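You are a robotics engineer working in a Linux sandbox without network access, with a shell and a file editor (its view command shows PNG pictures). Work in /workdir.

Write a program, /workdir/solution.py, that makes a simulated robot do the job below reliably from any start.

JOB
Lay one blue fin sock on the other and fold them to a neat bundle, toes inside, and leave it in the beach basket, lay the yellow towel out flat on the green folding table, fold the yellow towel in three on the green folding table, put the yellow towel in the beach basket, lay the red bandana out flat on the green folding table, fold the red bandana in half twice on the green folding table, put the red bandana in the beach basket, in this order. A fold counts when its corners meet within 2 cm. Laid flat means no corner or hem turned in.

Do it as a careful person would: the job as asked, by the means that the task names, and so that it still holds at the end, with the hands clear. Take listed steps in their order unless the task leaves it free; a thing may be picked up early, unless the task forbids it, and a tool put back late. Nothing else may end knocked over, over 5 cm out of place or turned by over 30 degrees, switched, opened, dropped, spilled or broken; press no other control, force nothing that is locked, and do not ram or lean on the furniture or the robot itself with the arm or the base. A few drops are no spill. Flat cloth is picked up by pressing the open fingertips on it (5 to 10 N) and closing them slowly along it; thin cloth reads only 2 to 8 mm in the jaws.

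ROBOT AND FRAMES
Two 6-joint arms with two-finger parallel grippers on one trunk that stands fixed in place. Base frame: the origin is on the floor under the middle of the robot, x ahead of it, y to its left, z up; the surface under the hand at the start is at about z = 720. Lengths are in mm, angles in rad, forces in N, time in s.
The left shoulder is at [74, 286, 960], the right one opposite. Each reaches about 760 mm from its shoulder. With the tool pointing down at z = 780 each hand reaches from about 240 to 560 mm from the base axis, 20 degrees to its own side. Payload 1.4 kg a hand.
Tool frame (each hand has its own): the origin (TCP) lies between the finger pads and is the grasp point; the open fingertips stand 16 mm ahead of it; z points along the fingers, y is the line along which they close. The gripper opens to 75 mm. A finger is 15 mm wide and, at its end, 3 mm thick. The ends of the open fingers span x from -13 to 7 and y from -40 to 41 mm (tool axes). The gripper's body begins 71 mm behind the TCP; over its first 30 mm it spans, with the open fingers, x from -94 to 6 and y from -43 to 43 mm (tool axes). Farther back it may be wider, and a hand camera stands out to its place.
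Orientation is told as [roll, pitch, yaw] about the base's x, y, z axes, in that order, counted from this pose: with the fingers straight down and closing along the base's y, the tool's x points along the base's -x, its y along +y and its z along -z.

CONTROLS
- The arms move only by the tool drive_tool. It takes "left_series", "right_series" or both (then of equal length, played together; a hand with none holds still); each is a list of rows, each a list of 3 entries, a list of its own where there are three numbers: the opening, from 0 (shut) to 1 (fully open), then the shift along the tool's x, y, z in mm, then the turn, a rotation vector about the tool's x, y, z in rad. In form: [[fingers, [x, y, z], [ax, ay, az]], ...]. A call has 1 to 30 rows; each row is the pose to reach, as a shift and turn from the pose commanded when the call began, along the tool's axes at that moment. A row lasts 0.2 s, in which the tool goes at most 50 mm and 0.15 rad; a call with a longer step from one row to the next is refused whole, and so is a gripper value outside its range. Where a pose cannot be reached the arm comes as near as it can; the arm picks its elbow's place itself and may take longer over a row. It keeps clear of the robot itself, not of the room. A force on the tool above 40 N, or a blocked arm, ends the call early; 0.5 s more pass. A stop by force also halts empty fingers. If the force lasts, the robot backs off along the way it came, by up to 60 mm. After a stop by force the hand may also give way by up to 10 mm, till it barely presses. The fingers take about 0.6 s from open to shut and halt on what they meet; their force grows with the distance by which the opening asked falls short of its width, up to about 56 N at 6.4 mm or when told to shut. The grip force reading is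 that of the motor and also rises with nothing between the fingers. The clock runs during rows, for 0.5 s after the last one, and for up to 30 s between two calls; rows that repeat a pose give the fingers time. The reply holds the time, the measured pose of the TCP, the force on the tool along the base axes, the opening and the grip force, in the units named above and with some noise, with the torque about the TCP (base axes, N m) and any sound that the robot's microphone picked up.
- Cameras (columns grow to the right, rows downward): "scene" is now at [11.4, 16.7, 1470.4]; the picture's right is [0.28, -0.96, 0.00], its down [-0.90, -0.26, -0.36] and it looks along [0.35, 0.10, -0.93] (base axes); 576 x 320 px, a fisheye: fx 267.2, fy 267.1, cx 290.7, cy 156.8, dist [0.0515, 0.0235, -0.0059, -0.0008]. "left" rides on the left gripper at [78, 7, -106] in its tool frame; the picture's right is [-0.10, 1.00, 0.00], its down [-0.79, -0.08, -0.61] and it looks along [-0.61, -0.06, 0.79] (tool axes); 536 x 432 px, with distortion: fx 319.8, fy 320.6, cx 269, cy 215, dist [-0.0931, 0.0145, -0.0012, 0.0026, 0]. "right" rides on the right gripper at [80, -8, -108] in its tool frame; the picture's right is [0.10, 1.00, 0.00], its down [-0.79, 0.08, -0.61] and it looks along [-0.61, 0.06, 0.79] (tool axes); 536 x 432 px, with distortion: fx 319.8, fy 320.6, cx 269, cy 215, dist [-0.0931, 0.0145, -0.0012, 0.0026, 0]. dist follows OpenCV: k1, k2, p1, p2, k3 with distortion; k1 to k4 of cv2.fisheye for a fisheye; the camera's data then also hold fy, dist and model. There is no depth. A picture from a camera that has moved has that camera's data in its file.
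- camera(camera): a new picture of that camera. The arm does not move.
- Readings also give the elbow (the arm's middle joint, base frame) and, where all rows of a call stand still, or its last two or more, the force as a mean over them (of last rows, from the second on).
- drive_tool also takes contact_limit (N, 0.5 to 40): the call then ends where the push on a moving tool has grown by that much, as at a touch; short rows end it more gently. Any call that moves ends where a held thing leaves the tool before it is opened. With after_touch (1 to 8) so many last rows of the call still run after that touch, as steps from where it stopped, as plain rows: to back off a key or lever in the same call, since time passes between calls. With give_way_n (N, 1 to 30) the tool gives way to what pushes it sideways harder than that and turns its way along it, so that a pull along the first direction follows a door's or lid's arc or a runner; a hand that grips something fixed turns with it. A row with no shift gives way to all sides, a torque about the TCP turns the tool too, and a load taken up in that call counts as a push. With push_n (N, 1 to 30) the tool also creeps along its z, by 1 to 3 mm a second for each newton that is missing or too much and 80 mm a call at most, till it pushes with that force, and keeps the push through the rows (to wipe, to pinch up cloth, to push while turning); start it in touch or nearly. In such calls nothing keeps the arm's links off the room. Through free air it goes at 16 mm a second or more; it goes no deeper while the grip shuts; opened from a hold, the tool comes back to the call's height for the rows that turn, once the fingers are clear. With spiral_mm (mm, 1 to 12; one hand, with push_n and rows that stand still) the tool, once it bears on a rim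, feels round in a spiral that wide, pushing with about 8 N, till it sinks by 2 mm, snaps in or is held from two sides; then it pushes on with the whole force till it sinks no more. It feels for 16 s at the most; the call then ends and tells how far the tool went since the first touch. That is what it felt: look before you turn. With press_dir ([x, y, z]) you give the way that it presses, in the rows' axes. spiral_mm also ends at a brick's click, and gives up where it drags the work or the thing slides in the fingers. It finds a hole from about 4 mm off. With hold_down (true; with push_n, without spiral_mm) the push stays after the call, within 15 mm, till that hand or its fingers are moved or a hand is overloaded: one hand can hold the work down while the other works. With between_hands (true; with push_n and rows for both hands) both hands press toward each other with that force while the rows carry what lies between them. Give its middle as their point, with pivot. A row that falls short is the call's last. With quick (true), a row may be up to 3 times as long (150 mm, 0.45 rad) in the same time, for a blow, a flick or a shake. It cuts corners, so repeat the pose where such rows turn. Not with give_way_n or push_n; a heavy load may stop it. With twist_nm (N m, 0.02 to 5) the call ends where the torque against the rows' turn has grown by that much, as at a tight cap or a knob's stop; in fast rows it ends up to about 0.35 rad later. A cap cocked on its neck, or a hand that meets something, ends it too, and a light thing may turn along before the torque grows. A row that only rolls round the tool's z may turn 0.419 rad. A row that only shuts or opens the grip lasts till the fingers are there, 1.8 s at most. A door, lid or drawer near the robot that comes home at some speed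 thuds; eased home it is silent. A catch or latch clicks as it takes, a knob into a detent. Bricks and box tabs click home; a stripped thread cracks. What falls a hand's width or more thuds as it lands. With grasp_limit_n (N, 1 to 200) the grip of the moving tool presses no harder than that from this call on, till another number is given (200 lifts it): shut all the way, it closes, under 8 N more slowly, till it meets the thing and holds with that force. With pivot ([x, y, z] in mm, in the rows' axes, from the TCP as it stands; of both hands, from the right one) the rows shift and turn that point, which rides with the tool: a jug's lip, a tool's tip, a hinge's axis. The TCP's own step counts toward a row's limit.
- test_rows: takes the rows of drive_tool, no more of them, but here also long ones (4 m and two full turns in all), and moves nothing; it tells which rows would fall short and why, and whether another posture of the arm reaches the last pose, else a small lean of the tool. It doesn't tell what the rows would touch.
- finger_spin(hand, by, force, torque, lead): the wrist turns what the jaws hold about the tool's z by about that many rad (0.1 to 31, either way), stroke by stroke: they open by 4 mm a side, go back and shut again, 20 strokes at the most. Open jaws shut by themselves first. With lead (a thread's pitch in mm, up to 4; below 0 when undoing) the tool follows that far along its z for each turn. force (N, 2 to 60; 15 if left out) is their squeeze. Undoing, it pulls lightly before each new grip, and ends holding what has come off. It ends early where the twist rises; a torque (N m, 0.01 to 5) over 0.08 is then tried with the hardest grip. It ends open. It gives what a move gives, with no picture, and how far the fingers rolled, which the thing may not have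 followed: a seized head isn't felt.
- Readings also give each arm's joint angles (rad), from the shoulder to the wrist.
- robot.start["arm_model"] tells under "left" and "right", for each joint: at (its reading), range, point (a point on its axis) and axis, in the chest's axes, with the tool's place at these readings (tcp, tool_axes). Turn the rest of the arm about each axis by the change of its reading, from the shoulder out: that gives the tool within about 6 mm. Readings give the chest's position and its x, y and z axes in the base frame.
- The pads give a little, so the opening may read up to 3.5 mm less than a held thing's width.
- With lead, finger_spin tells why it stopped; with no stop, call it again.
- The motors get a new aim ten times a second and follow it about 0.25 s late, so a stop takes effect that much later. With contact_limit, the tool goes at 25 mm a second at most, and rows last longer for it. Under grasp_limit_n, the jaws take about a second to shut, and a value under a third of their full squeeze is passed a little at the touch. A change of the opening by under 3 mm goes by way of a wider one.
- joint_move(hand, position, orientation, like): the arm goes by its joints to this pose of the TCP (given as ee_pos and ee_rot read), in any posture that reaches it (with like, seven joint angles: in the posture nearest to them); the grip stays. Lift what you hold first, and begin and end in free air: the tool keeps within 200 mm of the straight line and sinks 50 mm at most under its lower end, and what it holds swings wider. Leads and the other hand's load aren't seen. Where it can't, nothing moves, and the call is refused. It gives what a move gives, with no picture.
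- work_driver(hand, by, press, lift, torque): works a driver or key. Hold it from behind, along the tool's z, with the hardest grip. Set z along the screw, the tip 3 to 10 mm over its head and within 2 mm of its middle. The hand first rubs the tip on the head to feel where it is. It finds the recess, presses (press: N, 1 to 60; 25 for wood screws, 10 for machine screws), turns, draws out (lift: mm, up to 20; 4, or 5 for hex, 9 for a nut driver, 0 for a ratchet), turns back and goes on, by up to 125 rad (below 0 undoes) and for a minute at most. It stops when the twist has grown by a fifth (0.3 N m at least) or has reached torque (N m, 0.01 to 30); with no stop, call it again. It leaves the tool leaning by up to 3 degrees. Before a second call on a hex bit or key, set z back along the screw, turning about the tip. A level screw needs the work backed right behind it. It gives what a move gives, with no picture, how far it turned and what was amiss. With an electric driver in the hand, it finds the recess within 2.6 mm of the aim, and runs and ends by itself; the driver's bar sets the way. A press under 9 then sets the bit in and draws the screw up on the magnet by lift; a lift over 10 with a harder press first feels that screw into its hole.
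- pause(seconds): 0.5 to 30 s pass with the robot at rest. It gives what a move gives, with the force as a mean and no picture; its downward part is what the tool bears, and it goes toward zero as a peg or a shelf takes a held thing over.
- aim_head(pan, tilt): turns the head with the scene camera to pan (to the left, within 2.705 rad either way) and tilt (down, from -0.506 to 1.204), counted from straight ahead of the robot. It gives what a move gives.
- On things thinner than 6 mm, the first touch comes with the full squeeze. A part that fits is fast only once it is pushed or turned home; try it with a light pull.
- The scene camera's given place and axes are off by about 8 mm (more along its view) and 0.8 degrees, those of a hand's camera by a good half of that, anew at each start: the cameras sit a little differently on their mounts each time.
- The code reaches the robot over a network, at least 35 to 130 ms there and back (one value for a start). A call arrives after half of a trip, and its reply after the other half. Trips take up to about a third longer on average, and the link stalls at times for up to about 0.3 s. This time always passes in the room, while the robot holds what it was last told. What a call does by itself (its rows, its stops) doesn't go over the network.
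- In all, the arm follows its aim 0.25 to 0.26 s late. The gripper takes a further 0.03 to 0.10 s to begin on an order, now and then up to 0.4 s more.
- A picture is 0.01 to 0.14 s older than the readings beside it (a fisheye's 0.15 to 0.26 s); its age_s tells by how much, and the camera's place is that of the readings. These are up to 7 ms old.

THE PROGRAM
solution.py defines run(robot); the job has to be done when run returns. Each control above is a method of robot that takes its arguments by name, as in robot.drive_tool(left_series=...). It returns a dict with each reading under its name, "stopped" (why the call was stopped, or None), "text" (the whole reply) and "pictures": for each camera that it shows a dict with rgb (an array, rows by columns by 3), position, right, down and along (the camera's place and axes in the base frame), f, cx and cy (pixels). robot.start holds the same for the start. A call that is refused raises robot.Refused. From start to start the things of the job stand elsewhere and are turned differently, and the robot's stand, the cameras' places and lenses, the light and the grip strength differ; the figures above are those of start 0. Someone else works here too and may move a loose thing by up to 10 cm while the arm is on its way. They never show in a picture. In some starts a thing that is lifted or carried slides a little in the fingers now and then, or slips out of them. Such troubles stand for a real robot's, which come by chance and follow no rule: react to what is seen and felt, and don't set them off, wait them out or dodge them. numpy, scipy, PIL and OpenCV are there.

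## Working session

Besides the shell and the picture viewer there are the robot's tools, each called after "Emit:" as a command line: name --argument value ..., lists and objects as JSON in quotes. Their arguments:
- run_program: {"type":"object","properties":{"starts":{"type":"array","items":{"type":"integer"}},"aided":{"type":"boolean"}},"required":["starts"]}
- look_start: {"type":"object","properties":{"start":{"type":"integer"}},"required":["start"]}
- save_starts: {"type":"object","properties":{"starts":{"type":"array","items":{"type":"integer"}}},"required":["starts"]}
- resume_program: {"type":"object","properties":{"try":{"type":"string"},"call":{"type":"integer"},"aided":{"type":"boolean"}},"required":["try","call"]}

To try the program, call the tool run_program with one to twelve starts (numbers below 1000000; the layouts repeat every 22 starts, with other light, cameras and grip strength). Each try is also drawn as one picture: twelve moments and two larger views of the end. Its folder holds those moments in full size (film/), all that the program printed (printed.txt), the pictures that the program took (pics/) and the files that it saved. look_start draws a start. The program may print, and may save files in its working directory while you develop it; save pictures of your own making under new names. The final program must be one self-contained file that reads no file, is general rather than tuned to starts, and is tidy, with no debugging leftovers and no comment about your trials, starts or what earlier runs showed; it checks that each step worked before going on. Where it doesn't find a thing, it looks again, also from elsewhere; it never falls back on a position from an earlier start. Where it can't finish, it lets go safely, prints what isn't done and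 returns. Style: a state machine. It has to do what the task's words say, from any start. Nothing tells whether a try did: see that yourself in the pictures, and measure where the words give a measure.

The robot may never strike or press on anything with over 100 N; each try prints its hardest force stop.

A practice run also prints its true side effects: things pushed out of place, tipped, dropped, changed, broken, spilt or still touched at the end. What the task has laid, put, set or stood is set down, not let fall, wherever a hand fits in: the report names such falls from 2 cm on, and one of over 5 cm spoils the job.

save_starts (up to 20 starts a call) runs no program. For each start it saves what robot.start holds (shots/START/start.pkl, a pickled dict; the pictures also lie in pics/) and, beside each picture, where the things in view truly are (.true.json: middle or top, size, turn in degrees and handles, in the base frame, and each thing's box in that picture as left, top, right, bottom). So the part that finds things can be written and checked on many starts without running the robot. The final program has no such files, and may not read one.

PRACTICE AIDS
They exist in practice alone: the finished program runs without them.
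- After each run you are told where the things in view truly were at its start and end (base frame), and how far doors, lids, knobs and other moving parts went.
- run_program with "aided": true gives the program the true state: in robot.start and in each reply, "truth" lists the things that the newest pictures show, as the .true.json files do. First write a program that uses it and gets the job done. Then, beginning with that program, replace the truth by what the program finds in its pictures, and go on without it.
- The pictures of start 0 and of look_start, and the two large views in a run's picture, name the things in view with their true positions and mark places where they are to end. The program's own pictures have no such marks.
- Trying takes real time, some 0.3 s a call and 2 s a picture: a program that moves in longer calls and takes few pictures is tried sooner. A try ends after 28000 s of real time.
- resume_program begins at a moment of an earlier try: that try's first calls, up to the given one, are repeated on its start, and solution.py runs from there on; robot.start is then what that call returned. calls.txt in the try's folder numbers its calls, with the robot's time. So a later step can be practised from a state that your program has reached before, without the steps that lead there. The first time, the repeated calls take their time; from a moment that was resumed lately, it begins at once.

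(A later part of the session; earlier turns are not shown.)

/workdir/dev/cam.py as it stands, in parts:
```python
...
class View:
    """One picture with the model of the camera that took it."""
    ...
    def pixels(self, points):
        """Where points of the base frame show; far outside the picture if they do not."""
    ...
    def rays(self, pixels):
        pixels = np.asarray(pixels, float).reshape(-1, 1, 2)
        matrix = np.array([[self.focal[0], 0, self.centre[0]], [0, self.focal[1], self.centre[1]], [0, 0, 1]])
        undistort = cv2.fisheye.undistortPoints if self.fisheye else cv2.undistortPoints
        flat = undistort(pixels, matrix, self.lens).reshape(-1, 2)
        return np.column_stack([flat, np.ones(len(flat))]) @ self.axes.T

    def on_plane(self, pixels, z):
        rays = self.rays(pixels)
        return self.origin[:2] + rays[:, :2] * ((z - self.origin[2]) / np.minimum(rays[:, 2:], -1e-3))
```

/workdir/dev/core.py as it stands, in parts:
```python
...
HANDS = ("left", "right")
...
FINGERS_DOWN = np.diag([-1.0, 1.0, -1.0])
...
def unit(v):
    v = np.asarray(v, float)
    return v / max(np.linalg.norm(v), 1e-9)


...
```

View /workdir/tmp/a.png

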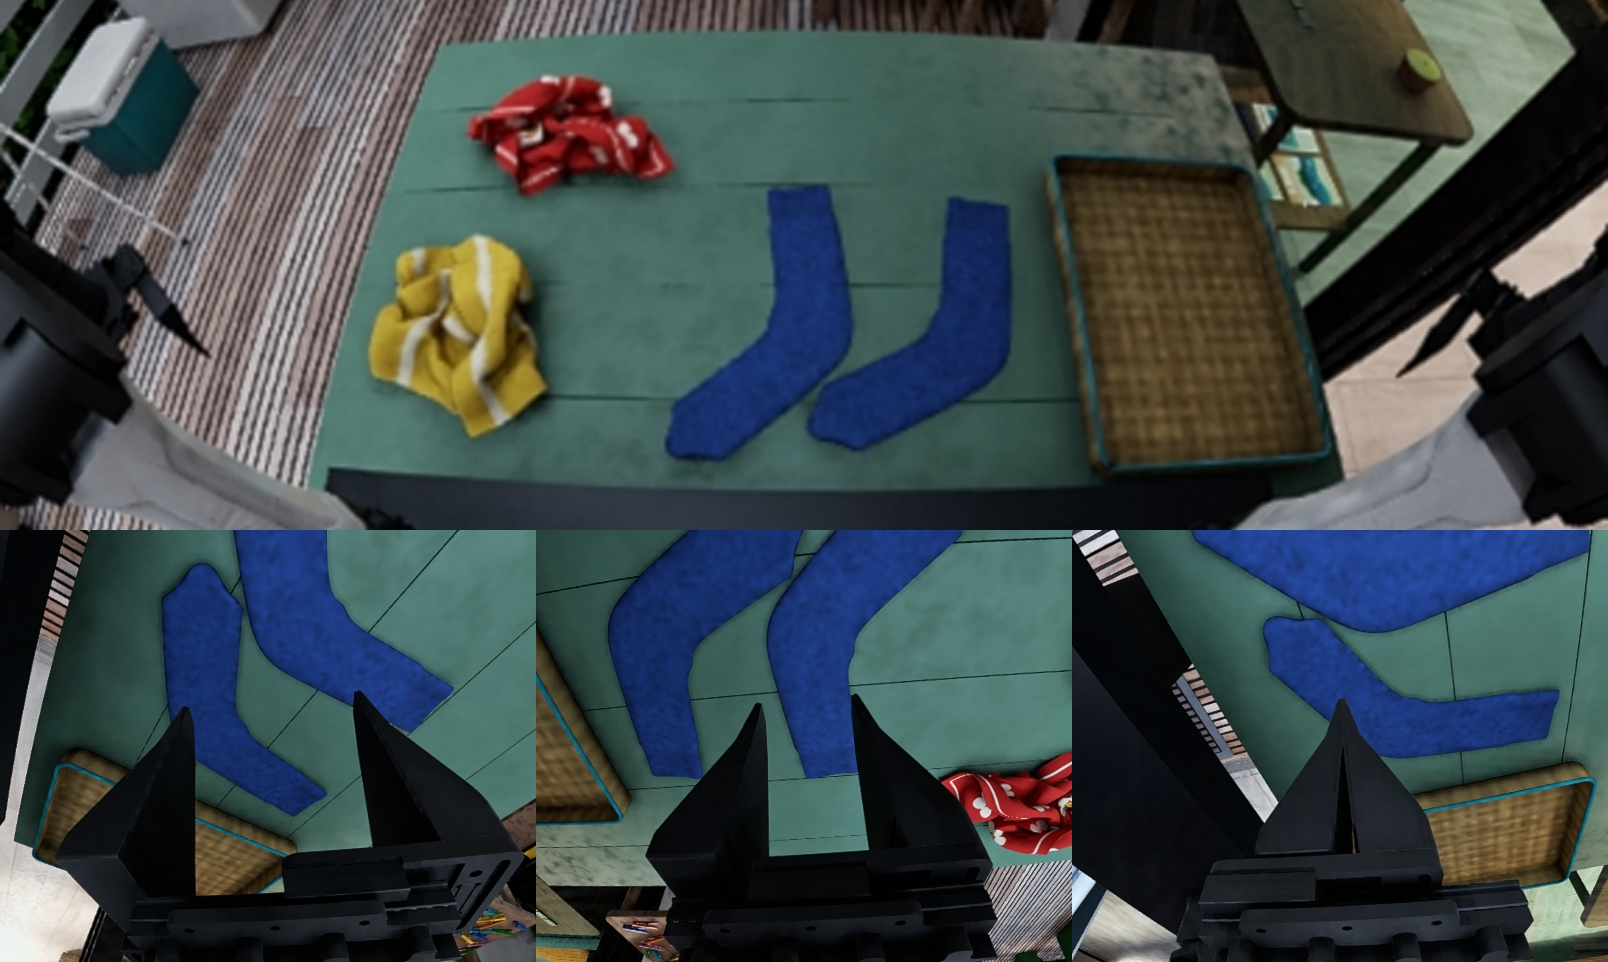

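```bash
cd /workdir; cat > tmp/an2.py <<'EOF'
import sys;sys.path.insert(0,'dev')
from cam import *
import pickle,copy
np.set_printoptions(suppress=True,precision=1,linewidth=160)
def contour(v):
    a=cv2.GaussianBlur(v.rgb.astype(np.float32),(0,0),0.7)
    s=(a[...,2]-a[...,1])/(a.sum(-1)+30)
    k=4
    S=cv2.resize(s,None,fx=k,fy=k,interpolation=cv2.INTER_LINEAR)
    green=((a[...,1]-a[...,0])/(a.sum(-1)+30)>0.06)&(s<0.02)
    blue=s>0.17
    near=(cv2.dilate(green.astype('u1'),np.ones((5,5)))>0)&(cv2.dilate(blue.astype('u1'),np.ones((5,5)))>0)
    dark=cv2.dilate(cv2.erode((~green&~blue).astype('u1'),np.ones((3,3))),np.ones((9,9)))>0
    cs,_=cv2.findContours((S>0.11).astype('u1'),cv2.RETR_LIST,cv2.CHAIN_APPROX_NONE)
    p=np.vstack([c[:,0] for c in cs if len(c)>200]).astype(float)
    p=(p+0.5)/k-0.5; i=np.round(p).astype(int); i[:,0]=i[:,0].clip(0,s.shape[1]-1); i[:,1]=i[:,1].clip(0,s.shape[0]-1)
    ok=near[i[:,1],i[:,0]]&~dark[i[:,1],i[:,0]]&(p[:,0]>3)&(p[:,1]>3)&(p[:,0]<s.shape[1]-4)&(p[:,1]<s.shape[0]-4)
    p=p[ok]; w=v.on_plane(p,724); p=p[(abs(w[:,0]-400)<250)&(abs(w[:,1]+60)<260)]
    return p[::max(1,len(p)//600)]
def moved(v,x):
    w=copy.copy(v); w.origin=v.origin+x[:3]; w.axes=Rotation.from_rotvec(x[3:]/1000).as_matrix()@v.axes; return w
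D=[]
for s in (6,10,11,12):
    for e in pickle.load(open(f'runs/005_start{s}/log.pkl','rb')):
        if e[0]=='pic':
            v=View(e[2]['pictures'][e[1]]); D.append(dict(s=s,c=e[1],v=v,p=contour(v),x=np.zeros(6),r=e[3]))
def mkref(P):
    t=cKDTree(P); Q=[];N=[]
    for p in P[::max(1,len(P)//2500)]:
        q=P[t.query_ball_point(p,6)]
        if len(q)<4: continue
        m=q.mean(0); n=np.linalg.eigh(np.cov(q.T))[1][:,0]; Q.append(p-((p-m)@n)*n); N.append(n)
    return np.array(Q),np.array(N),cKDTree(Q)
def res(P,ref):
    d,i=ref[2].query(P); return ((P-ref[0][i])*ref[1][i]).sum(1)
d0=[d for d in D if d['s']==11][0]
ref=mkref(d0['v'].on_plane(d0['p'],724))
for it in range(5):
    for d in D:
        f=lambda x:np.r_[res(moved(d['v'],x).on_plane(d['p'],724),ref),x[:3]/5,x[3:]/(10 if d['c']=='scene' else 40)]
        for sc in ((10,3,1) if it==0 else (1,)): d['x']=optimize.least_squares(f,d['x'],loss='soft_l1',f_scale=sc,diff_step=None).x
        d['rms']=np.median(abs(f(d['x'])[:-6]))
    ref=mkref(np.vstack([moved(d['v'],d['x']).on_plane(d['p'],724) for d in D if d['c']!='scene' and d['rms']<1]))
pickle.dump((D,ref),open('tmp/ba.pkl','wb'))
for d in D:
    if d['s'] in(11,12): print(d['s'],d['c'],len(d['p']),'%.2f'%d['rms'],d['x'])
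im=np.zeros((1000,1000,3),'u1')
for p in ref[0]: cv2.circle(im,(int((180-p[1])*2),int((640-p[0])*2)),1,(255,255,255))
for p in [[229,134],[343,-50],[566,-33],[556,42],[254,-9],[320,-215],[541,-253],[549,-178],[359,47],[359,-125]]: cv2.circle(im,(int((180-p[1])*2),int((640-p[0])*2)),4,(0,0,255),-1)
cv2.imwrite('tmp/a.png',cv2.resize(im,(700,700),interpolation=cv2.INTER_AREA))
EOF
time python3 tmp/an2.py
```

```text
11 scene 615 2.84 [ -27.6  250.7 -273.7 -514.1 -191.2  111. ]
11 scene 611 3.96 [ -57.1  110.  -293.5 -247.8 -290.3   71.3]
11 scene 894 0.00 [ 556.2   -1.3 -752.9    0.     0.    -0. ]
11 scene 639 2.96 [ -41.1  210.9 -242.9 -411.1 -192.6  106.5]
11 scene 620 3.01 [ -41.6  226.8 -301.1 -478.5 -243.8   97.6]
11 left 657 0.00 [   3.3   53.3 -332.7    0.    -0.     0. ]
11 left 686 0.00 [  65.2    2.8 -330.2    0.    -0.     0. ]
11 left 674 0.00 [   4.1   77.3 -330.7    0.    -0.     0. ]
11 left 640 0.00 [   1.1   -3.4 -347.6    0.     0.    -0. ]
11 left 868 0.00 [ 148.2   74.7 -233.6    8.4   -4.     7.3]
11 left 694 0.00 [  42.7   37.  -196.    16.4  -11.4  -19.1]
11 left 638 0.00 [ 205.2    7.1 -163.     3.2    6.    30.7]
11 left 649 0.00 [ 232.8   17.4 -331.8    1.3    3.2    9.9]
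11 right 681 0.00 [ 255.9  112.2 -335.3   59.3  993.   738.3]
11 right 697 0.00 [   3.9  191.4 -332.4    0.    -0.    -0. ]
11 right 638 0.00 [ 158.8  104.8 -332.1   19.6  -52.5   14.4]
11 right 609 0.00 [ 317.4  125.2 -347.1    0.1    0.2   -0.3]
11 right 890 0.00 [ 166.6  187.8 -234.1  -29.7   37.8   20.9]
11 right 653 0.00 [  91.2  167.6 -197.9 -296.4  -58.8  258.8]
11 right 677 0.00 [ 153.9  165.5 -164.5  -33.8   26.4   46.8]
11 right 690 0.00 [ 138.4  174.5 -334.9   66.4 1008.2  689.4]
12 scene 627 3.80 [   9.    35.8 -114.4 -116.1  -85.3  135. ]
12 scene 616 3.48 [ -41.2   81.8 -222.3 -183.6 -213.8   92.6]
12 scene 602 0.00 [ 332.7  -16.3 -752.6   -0.     0.    -0. ]
12 scene 644 4.38 [-106.1   62.5 -406.    13.5 -455.9  234.5]
12 scene 623 2.92 [ -17.5  242.3 -237.1 -469.2 -164.2  114.2]
12 left 607 0.00 [  35.8   29.9 -334.6   -0.8    4.    -0.1]
12 left 626 0.00 [ 338.8    3.9 -330.8    0.    -0.     0. ]
12 left 696 0.00 [   4.1   79.2 -329.5    0.    -0.     0. ]
12 left 605 0.00 [   1.3   -4.4 -349.3    0.     0.    -0. ]
12 left 812 0.00 [   0.    55.7 -232.4    0.    -0.     0. ]
12 left 647 0.00 [  -1.1   30.3 -195.5    0.     0.     0. ]
12 left 671 0.00 [ 239.8   23.7 -162.8    2.4    0.3    0. ]
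12 left 611 0.00 [  17.2   12.4 -330.7    0.    -0.     0. ]
12 right 660 0.00 [  74.6   10.9 -332.1    0.    -0.    -0. ]
12 right 644 0.00 [-131.3  142.4 -332.6    4.7   53.7   -7.7]
12 right 666 0.00 [ 269.2   11.8 -333.3  -20.2  -19.3   41.4]
12 right 694 0.00 [ 352.9  181.1 -345.7  -27.7  -12.9    8.7]
12 right 619 0.00 [  18.1  166.8 -236.5   39.6   -1.8  -11.4]
12 right 666 13.91 [ 4.2 -6.1 -3.  -4.8 -3.4  3.8]
12 right 753 0.00 [ 152.   166.3 -164.6  -46.4   25.8   47.5]
12 right 659 0.60 [  54.2  182.1 -336.  -222.  -918.4  -43.7]
real	0m51.953s
user	0m51.733s
sys	0m0.492s
```

View /workdir/tmp/a.png

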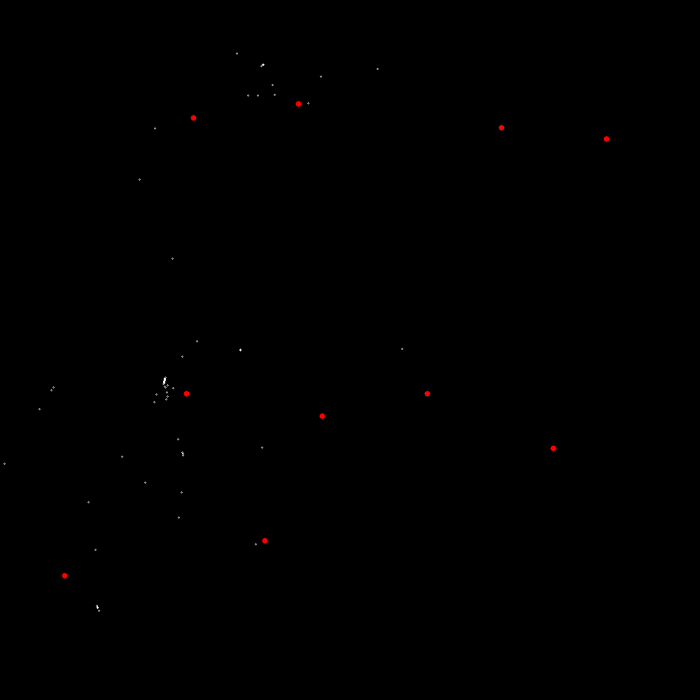

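```bash
cd /workdir; python3 - <<'EOF'
s=open('tmp/an2.py').read()
a=s.index("for it in range(5):"); b=s.index("pickle.dump((D,ref)")
s=s[:a]+'''
def fit(d,ref,scales):
    for sc in scales:
        w=moved(d['v'],d['x']); P=w.on_plane(d['p'],724); dd,i=ref[2].query(P)
        Q=np.c_[ref[0][i],np.full(len(i),724.)]; T=np.c_[-ref[1][i][:,1],ref[1][i][:,0],0*i]
        t=w.pixels(Q+T)-w.pixels(Q); n=np.c_[-t[:,1],t[:,0]]; n/=np.linalg.norm(n,axis=1)[:,None]+1e-9
        wt=1/np.sqrt(1+(dd/sc)**2)**2
        f=lambda x:np.r_[wt*((moved(d['v'],x).pixels(Q)-d['p'])*n).sum(1),x[:3]/5,x[3:]/(10 if d['c']=='scene' else 40)]
        r=f(d['x']); J=np.array([(f(d['x']+e*0.01)-r)/0.01 for e in np.eye(6)]).T
        d['x']=d['x']-np.linalg.lstsq(J,r,rcond=None)[0]
    d['rms']=np.median(abs(res(P,ref)))
for it in range(5):
    for d in D: fit(d,ref,[40]*8+[20]*5+[10]*5+[4]*4 if it==0 else [3,2,2])
    ref=mkref(np.vstack([moved(d['v'],d['x']).on_plane(d['p'],724) for d in D if d['c']!='scene' and d['rms']<1.2]))
    ok=[i for i,p in enumerate(ref[0]) if len(ref[2].query_ball_point(p,6))>3]; ref=(ref[0][ok],ref[1][ok],cKDTree(ref[0][ok]))
    if it<4:
        A=np.array([[229,134],[343,-50],[566,-33],[556,42],[254,-9],[320,-215],[541,-253],[549,-178],[561,4.5],[545,-215.5]],float)
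        g=lambda x,P:(P-[400,-60])@np.array([[1+x[2]/300,x[3]/300],[-x[3]/300,1+x[2]/300]])+[400,-60]+x[:2]
        x=min((optimize.least_squares(lambda x:np.r_[cKDTree(g(x,ref[0])).query(A)[0]],[a,b,0,0]) for a in(-10,0,10) for b in (-10,0,10)),key=lambda r:r.cost)
        print(x.x,x.fun); ref=(g(x.x,ref[0]),ref[1],cKDTree(g(x.x,ref[0])))
'''+s[b:]
open('tmp/an2.py','w').write(s)
EOF
time python3 tmp/an2.py
```

```text
[-431.6 -170.8  608.8 -217.6] [88.8 81.4  6.  40.5 50.   8.9 15.6  4.7  5.6  3.6]Traceback (most recent call last):
  File "/workdir/tmp/an2.py", line 51, in <module>
    ref=mkref(np.vstack([moved(d['v'],d['x']).on_plane(d['p'],724) for d in D if d['c']!='scene' and d['rms']<1.2]))
              ~~~~~~~~~^^^^^^^^^^^^^^^^^^^^^^^^^^^^^^^^^^^^^^^^^^^^^^^^^^^^^^^^^^^^^^^^^^^^^^^^^^^^^^^^^^^^^^^^^^^^
    return _nx.concatenate(arrs, 0, dtype=dtype, casting=casting)
           ~~~~~~~~~~~~~~~^^^^^^^^^^^^^^^^^^^^^^^^^^^^^^^^^^^^^^^
ValueError: need at least one array to concatenate

real	0m5.507s
user	0m5.361s
sys	0m0.449s
```

View /workdir/tmp/a.png

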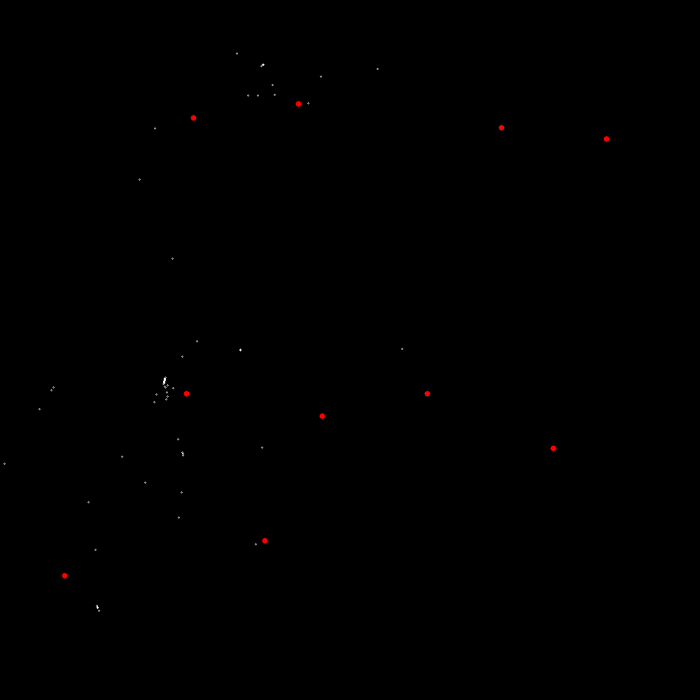

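```bash
cd /workdir; sed -i 's/query(A)\[0\]\],\[a,b,0,0\])/query(A)[0],x\/10],[a,b,0,0],bounds=(-25,25),loss="soft_l1")/' tmp/an2.py; time python3 tmp/an2.py
```

```text
[-25.  -25.   12.6 -18.6] [ 97.8  85.3   1.   16.3 110.4 209.8 194.5 120.7   0.3 157.9  -2.5  -2.5   1.3  -1.9]Traceback (most recent call last):
  File "/workdir/tmp/an2.py", line 51, in <module>
    ref=mkref(np.vstack([moved(d['v'],d['x']).on_plane(d['p'],724) for d in D if d['c']!='scene' and d['rms']<1.2]))
              ~~~~~~~~~^^^^^^^^^^^^^^^^^^^^^^^^^^^^^^^^^^^^^^^^^^^^^^^^^^^^^^^^^^^^^^^^^^^^^^^^^^^^^^^^^^^^^^^^^^^^
    return _nx.concatenate(arrs, 0, dtype=dtype, casting=casting)
           ~~~~~~~~~~~~~~~^^^^^^^^^^^^^^^^^^^^^^^^^^^^^^^^^^^^^^^
ValueError: need at least one array to concatenate

real	0m4.848s
user	0m4.782s
sys	0m0.364s
```

View /workdir/tmp/a.png

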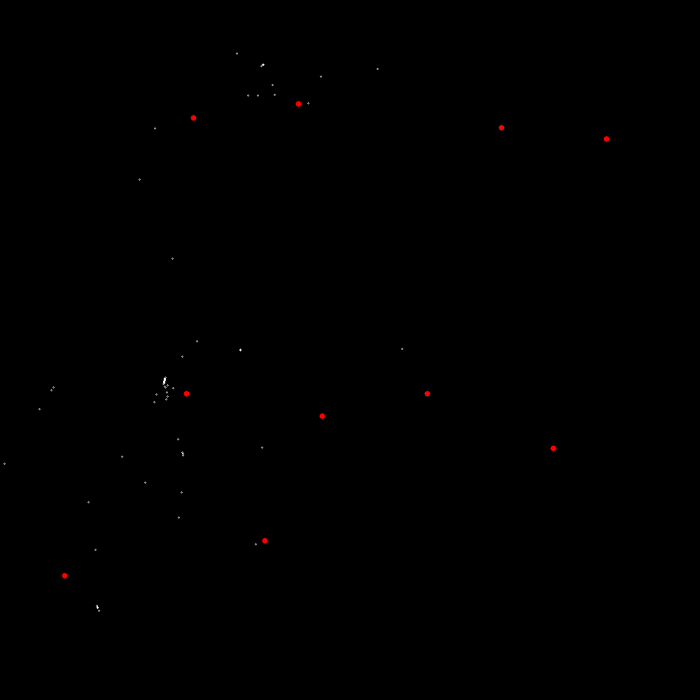

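```bash
cd /workdir; python3 - <<'EOF'
s=open('tmp/an2.py').read()
exec(s[:s.index("def mkref")])
ims=[]
for st in (6,10,11,12):
    im=np.zeros((500,500,3),'u1')
    for d in D:
        if d['s']==st:
            for p in d['v'].on_plane(d['p'],724): cv2.circle(im,(int((180-p[1])),int((640-p[0]))),0,dict(scene=(255,255,255),left=(0,255,0),right=(255,128,0))[d['c']])
    for p in [[229,134],[343,-50],[566,-33],[556,42],[254,-9],[320,-215],[541,-253],[549,-178],[359,47],[359,-125]]: cv2.circle(im,(int((180-p[1])),int((640-p[0]))),3,(0,0,255),-1)
    ims.append(im)
cv2.imwrite('tmp/a.png',np.hstack(ims))
EOF
```

```text
(no output)
```

View /workdir/tmp/a.png

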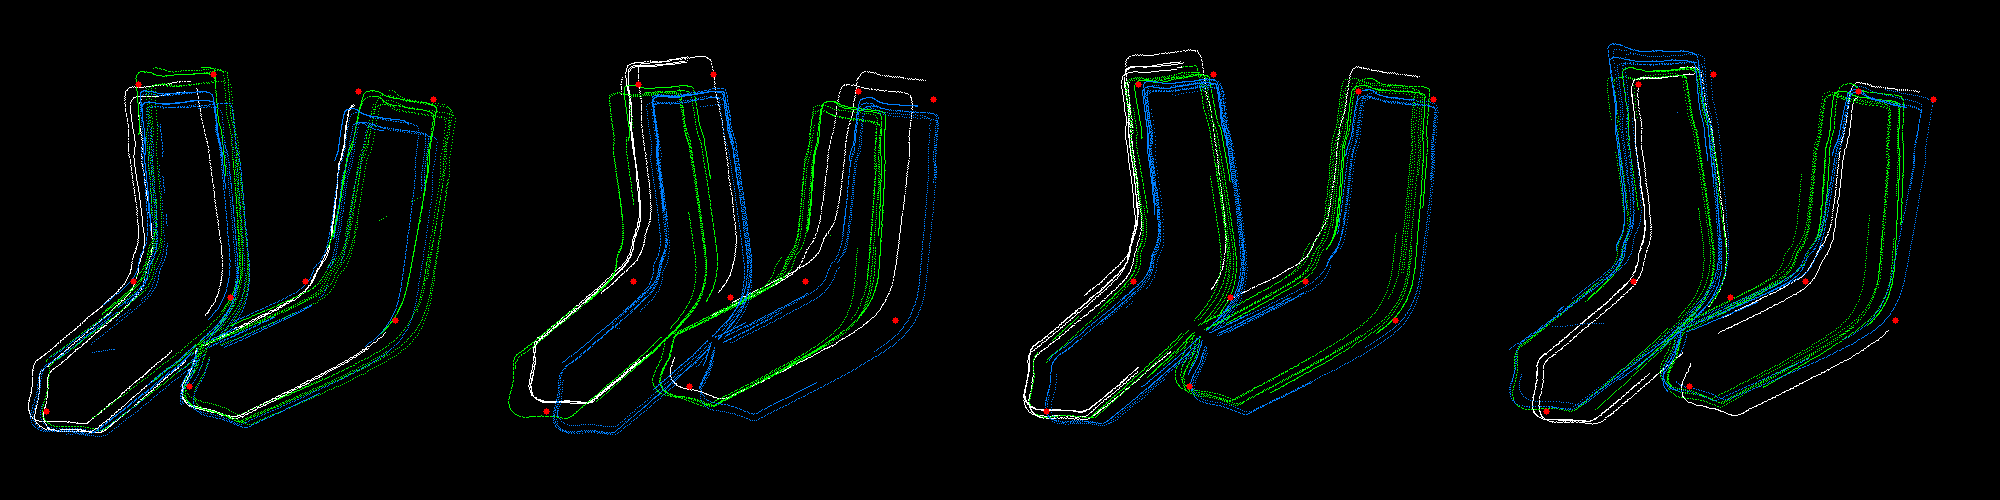

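```bash
cd /workdir; sed -i 's/len(p)\/\/600/len(p)\/\/1500/; s/query(A)\[0\],x\/10/query(A)[0]-3,x\/10/; s/dark\[i\[:,1\],i\[:,0\]\]&(p/(dark[i[:,1],i[:,0]]\&(not v.fisheye))\&(p/' tmp/an2.py; time python3 tmp/an2.py
```

```text
[ -4.8 -11.9  -6.    3.7] [-0.5 -0.6  0.3 -0.6 -0.2  0.9  1.6 -1.8  1.3  0.6 -0.5 -1.2 -0.6  0.4]
[-18.3  10.5  25.   -1.9] [141.2   2.7  12.8   0.5  59.9   9.4   1.    0.   -1.2  -0.1  -1.8   1.    2.5  -0.2]
[-18.4   6.6  25.   10.3] [60.1  7.2 29.5  0.1 24.6 25.9 -0.3  0.3  0.4  0.8 -1.8  0.7  2.5  1. ]
[ -4.4  15.5  23.7 -15.3] [140.9  27.4  38.    7.7   3.7  25.1   1.8  -0.1   0.2   1.3  -0.4   1.5   2.4  -1.5]
11 scene 1902 30.02 [ -2.9  -0.5   0.5  -0.4   7.4 -13.8]
11 scene 1903 30.17 [-1.  -0.2  0.9 -0.7  0.7 -7.7]
11 scene 1868 28.68 [ -4.2  -0.6  -1.5   1.   15.5 -12.5]
11 scene 1971 29.56 [ -2.1  -1.1   1.   -2.6   3.7 -15.6]
11 scene 1908 30.00 [ -2.8  -0.8   0.6  -0.7   7.1 -13.1]
11 left 1969 19.02 [-10.   16.7  26.6   0.7   8.7 -43.5]
11 left 2057 13.45 [ -8.4  38.   55.7 -38.9  80.1 -42.4]
11 left 2022 8.03 [-14.7  52.5  40.4 -65.2  51.1 -38.8]
11 left 2560 30.25 [ -2.5  -3.1  -4.5 -15.5 105.6  71. ]
11 left 1736 0.24 [-45.4  53.8  65.4  10.2  -3.4 -55.4]
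11 left 2080 24.12 [  5.6  39.6  36.8 -18.2  82.2 -83.5]
11 left 2550 0.44 [-51.6  51.9  47.2  14.6   0.8 -50.7]
11 left 1946 19.01 [ -9.3  16.4  27.   -0.9   6.6 -44.4]
11 right 2041 16.60 [-27.4  16.7  44.8  -1.1  -2.8  -1.8]
11 right 1743 20.11 [ -5.   -6.4  13.3  76.8 -88.5 120.4]
11 right 1912 2.80 [-77.7  40.4  86.   15.5 -24.9  -3.6]
11 right 2129 8.39 [-77.9  16.1  74.8  -0.5 -27.5  -5.8]
11 right 890 6.57 [ -24.4    8.2   -1.1  217.6   31.5 -132.8]
11 right 1959 16.60 [ -70.1   41.4   18.  -105.7 -169.4  -16.2]
11 right 2031 2.50 [-60.4  32.5  47.5   3.7 -16.1 -14.1]
11 right 2068 13.53 [-28.6  31.7  64.4 -32.9  24.1  -5.9]
12 scene 1931 29.35 [ -0.9   1.6   1.3   5.7  -0.1 -12.4]
12 scene 1924 29.64 [-0.4  2.4  0.3  7.5 -1.2 -3.7]
12 scene 1885 28.38 [ -1.9   0.4   0.4   3.1   5.1 -13.8]
12 scene 1985 29.12 [ 0.1  0.8  1.3  2.5 -4.  -7.4]
12 scene 1927 29.53 [ -0.9   1.6   1.4   6.1  -0.2 -12.5]
12 left 2123 21.15 [-11.   10.2  20.4 -43.2   1.7 -31.8]
12 left 2191 16.79 [  -7.4   35.2   42.1 -119.9   71.1  -21.8]
12 left 2087 7.64 [ -32.3   62.6   41.7 -114.1    9.7  -16.3]
12 left 1513 32.01 [  0.6   2.2   5.3 -59.5 -13.6 -18.3]
12 left 1624 0.24 [-57.7  53.8  53.8 -53.1 -30.7 -46.5]
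12 left 1941 21.87 [-17.3  36.8  36.9 -51.4  53.2 -46.5]
12 left 2683 0.73 [-65.8  48.7  36.7 -45.  -27.7 -41.9]
12 left 2137 20.80 [-10.9  11.   21.3 -40.8   3.6 -29.3]
12 right 1539 11.70 [-24.    5.9  54.5 -50.4  37.   58.4]
12 right 1931 20.92 [ -2.9  -4.6  -2.1   7.3 -68.4 156.2]
12 right 1998 2.76 [-56.5  36.8  87.  -60.3  48.1  43.9]
12 right 1734 20.05 [ -1.8 -11.2  58.3 -17.9  91.1  38.4]
12 right 1238 3.56 [-35.  -10.7   0.3 122.2   3.4 -22.5]
12 right 1998 15.19 [-38.6   9.8  28.3 -70.7   2.5  30. ]
12 right 2259 1.76 [-45.3  24.4  45.2 -81.   43.7  24.2]
12 right 1536 11.89 [-24.    5.2  56.1 -47.8  36.6  57.3]
real	0m11.494s
user	0m18.444s
sys	0m0.487s
```

View /workdir/tmp/a.png

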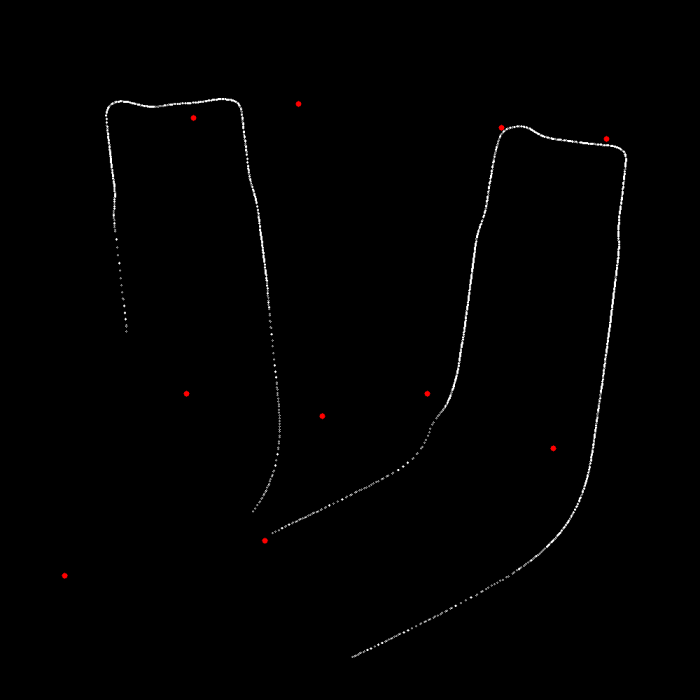

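```bash
cd /workdir; sed -i 's/for it in range(5)/for it in range(2)/; s/ if it==0 else \[3,2,2\]/+[2,2]/; s/if it<4/if it<1/' tmp/an2.py; python3 tmp/an2.py | head -22
cat > tmp/an3.py <<'EOF'
import sys;sys.path.insert(0,'dev')
from cam import *
import pickle
np.set_printoptions(suppress=True,precision=1,linewidth=160)
D,ref=pickle.load(open('tmp/ba.pkl','rb'))
M=pickle.load(open('shots/0/start.pkl','rb'))['arm_model']
def fk(h,q):
    m=M[h]; R=np.eye(3); t=np.zeros(3)
    for i,a in zip((0,1,3,4,5,6),q):
        r=Rotation.from_rotvec(unit(m['axis'][i])*(a-m['at'][i])).as_matrix(); p=np.array(m['point'][i])
        t=t+R@(p-r@p); R=R@r
    return R@np.array(m['tool_axes']).T, R@m['tcp']+t+[0,0,960]
for s in(6,10,11,12):
  for h in HANDS:
    E=[d for d in D if d['s']==s and d['c']==h and d['rms']<1]
    def f(x,w=True):
        o=[]
        for d in E:
            q=np.array(d['r'][h+'_joint angles'])[[0,1,3,4,5,6]]
            R0,p0=fk(h,q);R1,p1=fk(h,q+x[:6]/1000); v=d['v']
            pc=p1+R1@(R0.T@(v.origin-p0)+x[6:9]); dR=R1@Rotation.from_rotvec(x[9:12]/1000).as_matrix()@R0.T
            er=Rotation.from_matrix(dR).as_rotvec()*1000-d['x'][3:]; ep=pc-v.origin-d['x'][:3]
            g=np.r_[v.on_plane(d['p'],724).mean(0),724]-v.origin
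            o.append(np.r_[ep+np.cross(er/1000,g),er/(5 if w else 1)])
        return np.r_[np.ravel(o),x[:6]/25,x[6:9]/3,x[9:]/6] if w else np.array(o)
    x=optimize.least_squares(f,np.zeros(12),loss='soft_l1').x
    print(s,h,len(E),x,'res',np.sqrt((f(x,False)**2).mean(0)))
    if s==11: print(f(x,False))
EOF
python3 tmp/an3.py
```

```text
[ -4.7 -12.1  -5.7   3.5] [-0.6 -0.6  0.1 -0.7 -0.2  0.7  1.  -1.9  1.4  0.9 -0.5 -1.2 -0.6  0.4]
11 scene 1902 0.32 [  4.2  -9.1 -13.8  -9.9   3.3   9.5]
11 scene 1903 0.30 [  4.5  -9.  -14.2  -6.8  -6.2   9.9]
11 scene 1868 0.32 [  0.5 -11.9 -14.5  -3.9   8.2  10.1]
11 scene 1971 0.25 [  7.3 -10.1 -13.5  -8.9   1.6   4.7]
11 scene 1908 0.27 [  3.9 -10.3 -14.1  -8.7   2.2  10. ]
11 left 1969 0.26 [  5.6   0.3  -1.8 -15.1   3.7 -24.5]
11 left 2057 0.24 [  3.3   3.2   0.3  -8.3   3.7 -32.6]
11 left 2022 0.23 [  2.2   0.2  -6.6 -32.2   8.8 -24.9]
11 left 2560 0.16 [  6.6  -1.8  -3.1 -28.    9.5 -27.1]
11 left 1736 0.11 [  3.5  -1.1   0.8   7.6  -8.7 -28.3]
11 left 2080 0.23 [  5.1   3.5  -1.8 -14.5  -2.3 -29.1]
11 left 2550 0.44 [  5.4   4.3   4.8   8.8  18.4 -39.3]
11 left 1946 0.27 [  5.7   0.3  -1.9 -18.7  -0.2 -23.3]
11 right 2041 0.28 [ -7.8  -1.3  -4.3  20.9 -48.3   5.6]
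11 right 1743 0.25 [ -5.4   4.5   0.6   8.2 -45.3   4.9]
11 right 1912 0.13 [ -5.5  -0.7   0.4  18.8 -26.7  13.2]
11 right 2129 0.30 [ -2.4  -1.5  -5.1  27.7 -36.    2.8]
11 right 890 0.13 [  5.3  -0.5  -1.1  15.  -15.5   8.8]
11 right 1959 0.35 [ -4.4   1.3   0.6   3.  -47.4   3.4]
11 right 2031 0.14 [ -6.6   1.5   0.3   3.9 -32.1   8.7]
11 right 2068 0.28 [ -6.8  -1.8  -4.2  21.1 -45.2   2.3]
6 left 8 [  0.5  12.1   9.4 -15.8  22.6  58.9  -6.5   3.    2.3   2.9  -8.3  -2.7] res [1.3 1.4 0.9 3.3 8.2 4.7]
6 right 8 [ 17.8 -19.9  23.2 -43.4  24.2 -18.8   0.1  -5.2  -4.9  18.6  -7.6   0.4] res [ 2.2  1.4  1.4 13.   8.2  4.8]
10 left 8 [   8.9  -30.5   64.7 -104.2  -26.     6.     4.6   -6.6  -14.   -18.9   -4.2    1.2] res [1.4 3.  1.  6.2 6.4 4.3]
10 right 8 [ 12.7 -18.   26.  -50.4  14.1  19.3   0.9   0.3  -3.    1.9 -11.9   0.7] res [ 2.   1.5  1.5 10.3  9.5  4.6]
11 left 8 [ -3.6   8.    8.9 -17.6 -18.  -31.   -1.4   0.5  -4.3  -4.7  -8.9   0.8] res [1.1 1.6 0.9 7.2 8.4 4.5]
[[ -0.2  -0.9   0.3  -1.   -0.2  -3.6]
 [  0.6   0.2  -0.2  -0.3  -0.1   4.5]
 [  1.8  -0.4   1.6  10.8   2.3  -2.9]
 [ -0.7   4.2   0.3   7.8   0.8   3.3]
 [  0.4   0.3   0.5 -13.3  -0.7  -2.3]
 [ -1.   -1.1  -0.2   2.8   0.9  -1.1]
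 [  0.9   0.2  -1.9  -6.5 -23.2   9.1]
 [ -1.8   0.   -0.5   2.5   4.3  -4.8]]
11 right 8 [  3.9 -21.6  28.5 -44.6  -3.1  -3.7   3.3  -0.1  -0.4   9.2  -0.6  -0.2] res [ 2.1  1.2  1.4  9.8 11.   4.5]
[[  0.5  -0.3   0.7  -3.   14.    2.1]
 [  1.8   0.3   0.6  19.3   9.9   2.8]
 [  1.8  -0.   -1.1  -5.1  -1.8  -5.4]
 [ -2.9  -3.2   0.1  -8.8   2.4   6.2]
 [ -2.   -0.2   2.6   1.4 -20.   -4.6]
 [ -1.1   0.6  -2.5  14.2  12.5   2.9]
 [  4.    0.3  -1.    8.6  -0.5  -4.6]
 [  0.4   0.3   0.7  -3.3  10.9   5.3]]
12 left 8 [ -0.4 -19.1  51.4 -89.2 -45.   -9.5  10.3  -4.1  -3.5 -21.  -11.2   2. ] res [1.  3.2 1.  6.5 5.8 3.6]
12 right 8 [  1.1  58.2 -60.9  52.8  33.3 -53.9  -2.2  -0.8  -4.3  -6.9   2.4  -0.8] res [ 1.6  1.7  1.5  9.6 11.7  4.9]
```

```bash
cd /workdir; cat > tmp/an4.py <<'EOF'
import sys;sys.path.insert(0,'dev')
from cam import *
import pickle
np.set_printoptions(suppress=True,precision=1,linewidth=160)
out={}
crops=[]
for s in range(24):
    d=pickle.load(open(f'shots/{s}/start.pkl','rb'))
    for h in HANDS:
        v=View(d['pictures'][h]); R=Rotation.from_euler('xyz',d[h+'_ee_rot']).as_matrix()@FINGERS_DOWN; p=np.array(d[h+'_ee_pos'])
        if s<5: print(s,h,R.T@(v.origin-p),R.T@v.axes[:,2]*100,v.focal,v.rgb.shape,d['pictures']['scene']['f'],d['pictures']['scene']['rgb'].shape)
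        for sg in(-1,1):
            u=v.pixels(p+R@[7,sg*39,16]).round().astype(int)
            c=v.rgb[u[1]-35:u[1]+45,u[0]-35:u[0]+35]
            crops.append(c)
            m=(c.max(-1)<60).astype('u1'); m=cv2.morphologyEx(m,cv2.MORPH_OPEN,np.ones((4,4)))
            n,l,st,_=cv2.connectedComponentsWithStats(m)
            if n<2: continue
            ys,xs=np.nonzero(l==1+st[1:,4].argmax()); t=np.array([xs[ys<=ys.min()+3].mean()+u[0]-35,ys.min()+u[1]-35])
            r=R.T@v.rays(t)[0]; o=R.T@(v.origin-p); out.setdefault((h,sg),[]).append(o+r*(16-o[2])/r[2])
for k,a in out.items(): print(k,np.median(a,0),np.std(a,0))
cv2.imwrite('tmp/a.png',np.vstack([np.hstack(crops[i*24:i*24+24]) for i in range(4)]))
D,ref=pickle.load(open('tmp/ba.pkl','rb'))
d=[d for d in D if d['s']==11]
import copy
def moved(v,x):
    w=copy.copy(v); w.origin=v.origin+x[:3]; w.axes=Rotation.from_rotvec(x[3:]/1000).as_matrix()@v.axes; return w
v=moved(d[0]['v'],d[0]['x'])
for z in(720,880,893): print(z,v.on_plane(np.array([[330,468+130],[800,491+130],[1270,480+130]])/2.79,z).ravel())
v=moved(d[7]['v'],d[7]['x'])
for z in(870,880,893): print(z,v.on_plane(np.array([[0,0],[185,312]]),z).ravel())
EOF
python3 tmp/an4.py
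```

```text
0 left [  78.7    8.  -106. ] [-60.9  -5.9  79.1] [319.8 320.6] (432, 536, 3) 267.2 (320, 576, 3)
0 right [  81.2   -8.6 -107.3] [-60.9   6.   79.1] [319.8 320.6] (432, 536, 3) 267.2 (320, 576, 3)
1 left [  79.1    7.2 -107.9] [-60.9  -6.   79.1] [319.8 320.6] (432, 536, 3) 267.2 (320, 576, 3)
1 right [  78.9   -7.1 -107.3] [-60.9   5.9  79.1] [319.8 320.6] (432, 536, 3) 267.2 (320, 576, 3)
2 left [  79.3    7.1 -108.1] [-60.8  -6.   79.2] [319.8 320.6] (432, 536, 3) 267.2 (320, 576, 3)
2 right [  78.4   -7.  -107. ] [-60.9   5.9  79.1] [319.8 320.6] (432, 536, 3) 267.2 (320, 576, 3)
3 left [  79.5    7.2 -107.9] [-61.  -6.  79.] [319.8 320.6] (432, 536, 3) 267.2 (320, 576, 3)
3 right [  78.4   -7.5 -107.3] [-60.8   6.   79.1] [319.8 320.6] (432, 536, 3) 267.2 (320, 576, 3)
4 left [  79.6    7.1 -108.1] [-60.9  -5.9  79.1] [319.8 320.6] (432, 536, 3) 267.2 (320, 576, 3)
4 right [  78.3   -8.5 -107.4] [-60.9   6.1  79.1] [319.8 320.6] (432, 536, 3) 267.2 (320, 576, 3)
('left', -1) [  5.1 -39.4  16. ] [4.2 3.5 0. ]
('left', 1) [ 5.8 40.3 16. ] [5.5 3.3 0. ]
('right', -1) [  6.8 -38.1  16. ] [3.5 3.9 0. ]
('right', 1) [ 6.7 39.6 16. ] [3.5 3.2 0. ]
720 [ 190.8  529.2  194.5   -3.7  191.6 -532.6]
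880 [ 155.3  413.3  158.3   -4.8  156.  -419.9]
893 [ 152.4  403.9  155.3   -4.9  153.1 -410.7]
870 [ 228.1   98.   204.6 -166. ]
880 [ 235.6   96.2  213.4 -153.1]
893 [ 245.4   93.7  224.8 -136.2]
```

View /workdir/tmp/a.png

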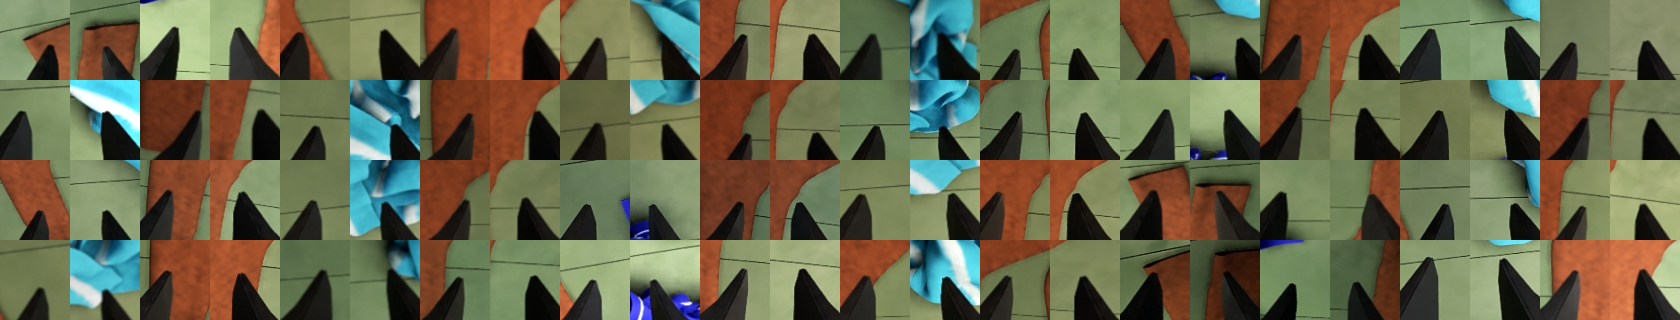

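```bash
cd /workdir; cat > tmp/an5.py <<'EOF'
import sys;sys.path.insert(0,'dev')
from cam import *
import pickle,json
np.set_printoptions(suppress=True,precision=2,linewidth=200)
R={}
for s in range(24):
    d=pickle.load(open(f'shots/{s}/start.pkl','rb'))
    T=[t for t in json.load(open(f'shots/{s}/pics/000_scene.true.json'))['things'] if 'table' in t['name']][0]['top']
    for c in ('scene',)+HANDS:
        v=View(d['pictures'][c]); H,W=v.rgb.shape[:2]
        g=np.stack(np.meshgrid(np.arange(0,W,2),np.arange(0,H,2)),-1).reshape(-1,2); w=v.on_plane(g,720)
        ok=(abs(w[:,0]-T[0])<320)&(abs(w[:,1]-T[1])<560)
        hsv=cv2.cvtColor(v.rgb.astype('f4')/255,cv2.COLOR_RGB2HSV)[g[ok,1],g[ok,0]]
        h,sa,va=hsv.T
        for n,m in dict(table=(h>100)&(h<185)&(sa>.12)&(va>.2),blue=(h>205)&(h<250)&(sa>.55)&(va>.15),yellow=(h>44)&(h<65)&(sa>.5)&(va>.4),basket=(h>25)&(h<44)&(sa>.3)&(va>.2),red=((h>340)|(h<15))&(sa>.6)&(va>.2)).items():
            if m.sum()>60:
                a=hsv[m].copy()
                if n=='red': a[:,0]=(a[:,0]+180)%360-180
                R.setdefault((n,c=='scene'),[]).append(np.percentile(a,[5,50,95],axis=0).T.ravel())
for k in sorted(R): a=np.array(R[k]); print(k,'\n ',a.min(0),'\n ',a.max(0))
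ims=[cv2.resize(cv2.imread(f'shots/{i}/pics/000_{c}.png'),None,fx=.5,fy=.5,interpolation=cv2.INTER_AREA) for i in range(24) for c in [HANDS[i%3==0]]]
cv2.imwrite('tmp/a.png',np.vstack([np.hstack(ims[i*6:i*6+6]) for i in range(4)]))
EOF
python3 tmp/an5.py
```

```text
('basket', False) 
  [25.45 33.85 38.98  0.33  0.41  0.47  0.2   0.24  0.31] 
  [40.   42.96 43.94  0.72  0.93  1.    0.36  0.71  0.9 ]
('basket', True) 
  [30.55 32.81 41.15  0.37  0.43  0.49  0.2   0.22  0.35] 
  [41.81 43.4  44.    0.53  0.61  1.    0.31  0.46  0.75]
('blue', False) 
  [216.42 220.   220.94   0.62   0.67   0.69   0.18   0.28   0.47] 
  [222.58 223.96 224.84   0.77   0.81   0.84   0.51   0.75   0.84]
('blue', True) 
  [209.15 219.05 220.74   0.59   0.7    0.74   0.18   0.27   0.31] 
  [217.78 223.64 224.78   0.75   0.85   0.89   0.4    0.58   0.73]
('red', False) 
  [-3.91 -1.88  0.    0.61  0.72  0.76  0.22  0.35  0.6 ] 
  [1.27 2.07 6.61 0.73 0.9  1.   0.57 0.93 1.  ]
('red', True) 
  [-3.91 -2.4   0.    0.61  0.7   0.9   0.21  0.34  0.51] 
  [0.07 1.75 5.36 0.66 0.83 1.   0.33 0.7  0.87]
('table', False) 
  [125.45 137.14 145.     0.2    0.25   0.29   0.25   0.4    0.53] 
  [170.77 177.39 182.5    0.33   0.37   0.42   0.53   0.73   0.92]
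('table', True) 
  [132.   145.   150.     0.21   0.25   0.28   0.22   0.29   0.38] 
  [172.73 177.98 181.94   0.31   0.38   0.43   0.31   0.6    0.79]
('yellow', False) 
  [44.16 45.47 48.72  0.51  0.61  0.76  0.41  0.48  0.6 ] 
  [47.86 56.27 60.    0.61  0.77  0.86  0.83  1.    1.  ]
('yellow', True) 
  [44.21 45.92 48.49  0.53  0.64  0.73  0.43  0.54  0.67] 
  [49.55 53.33 58.59  0.57  0.73  0.84  0.65  0.85  0.97]
```

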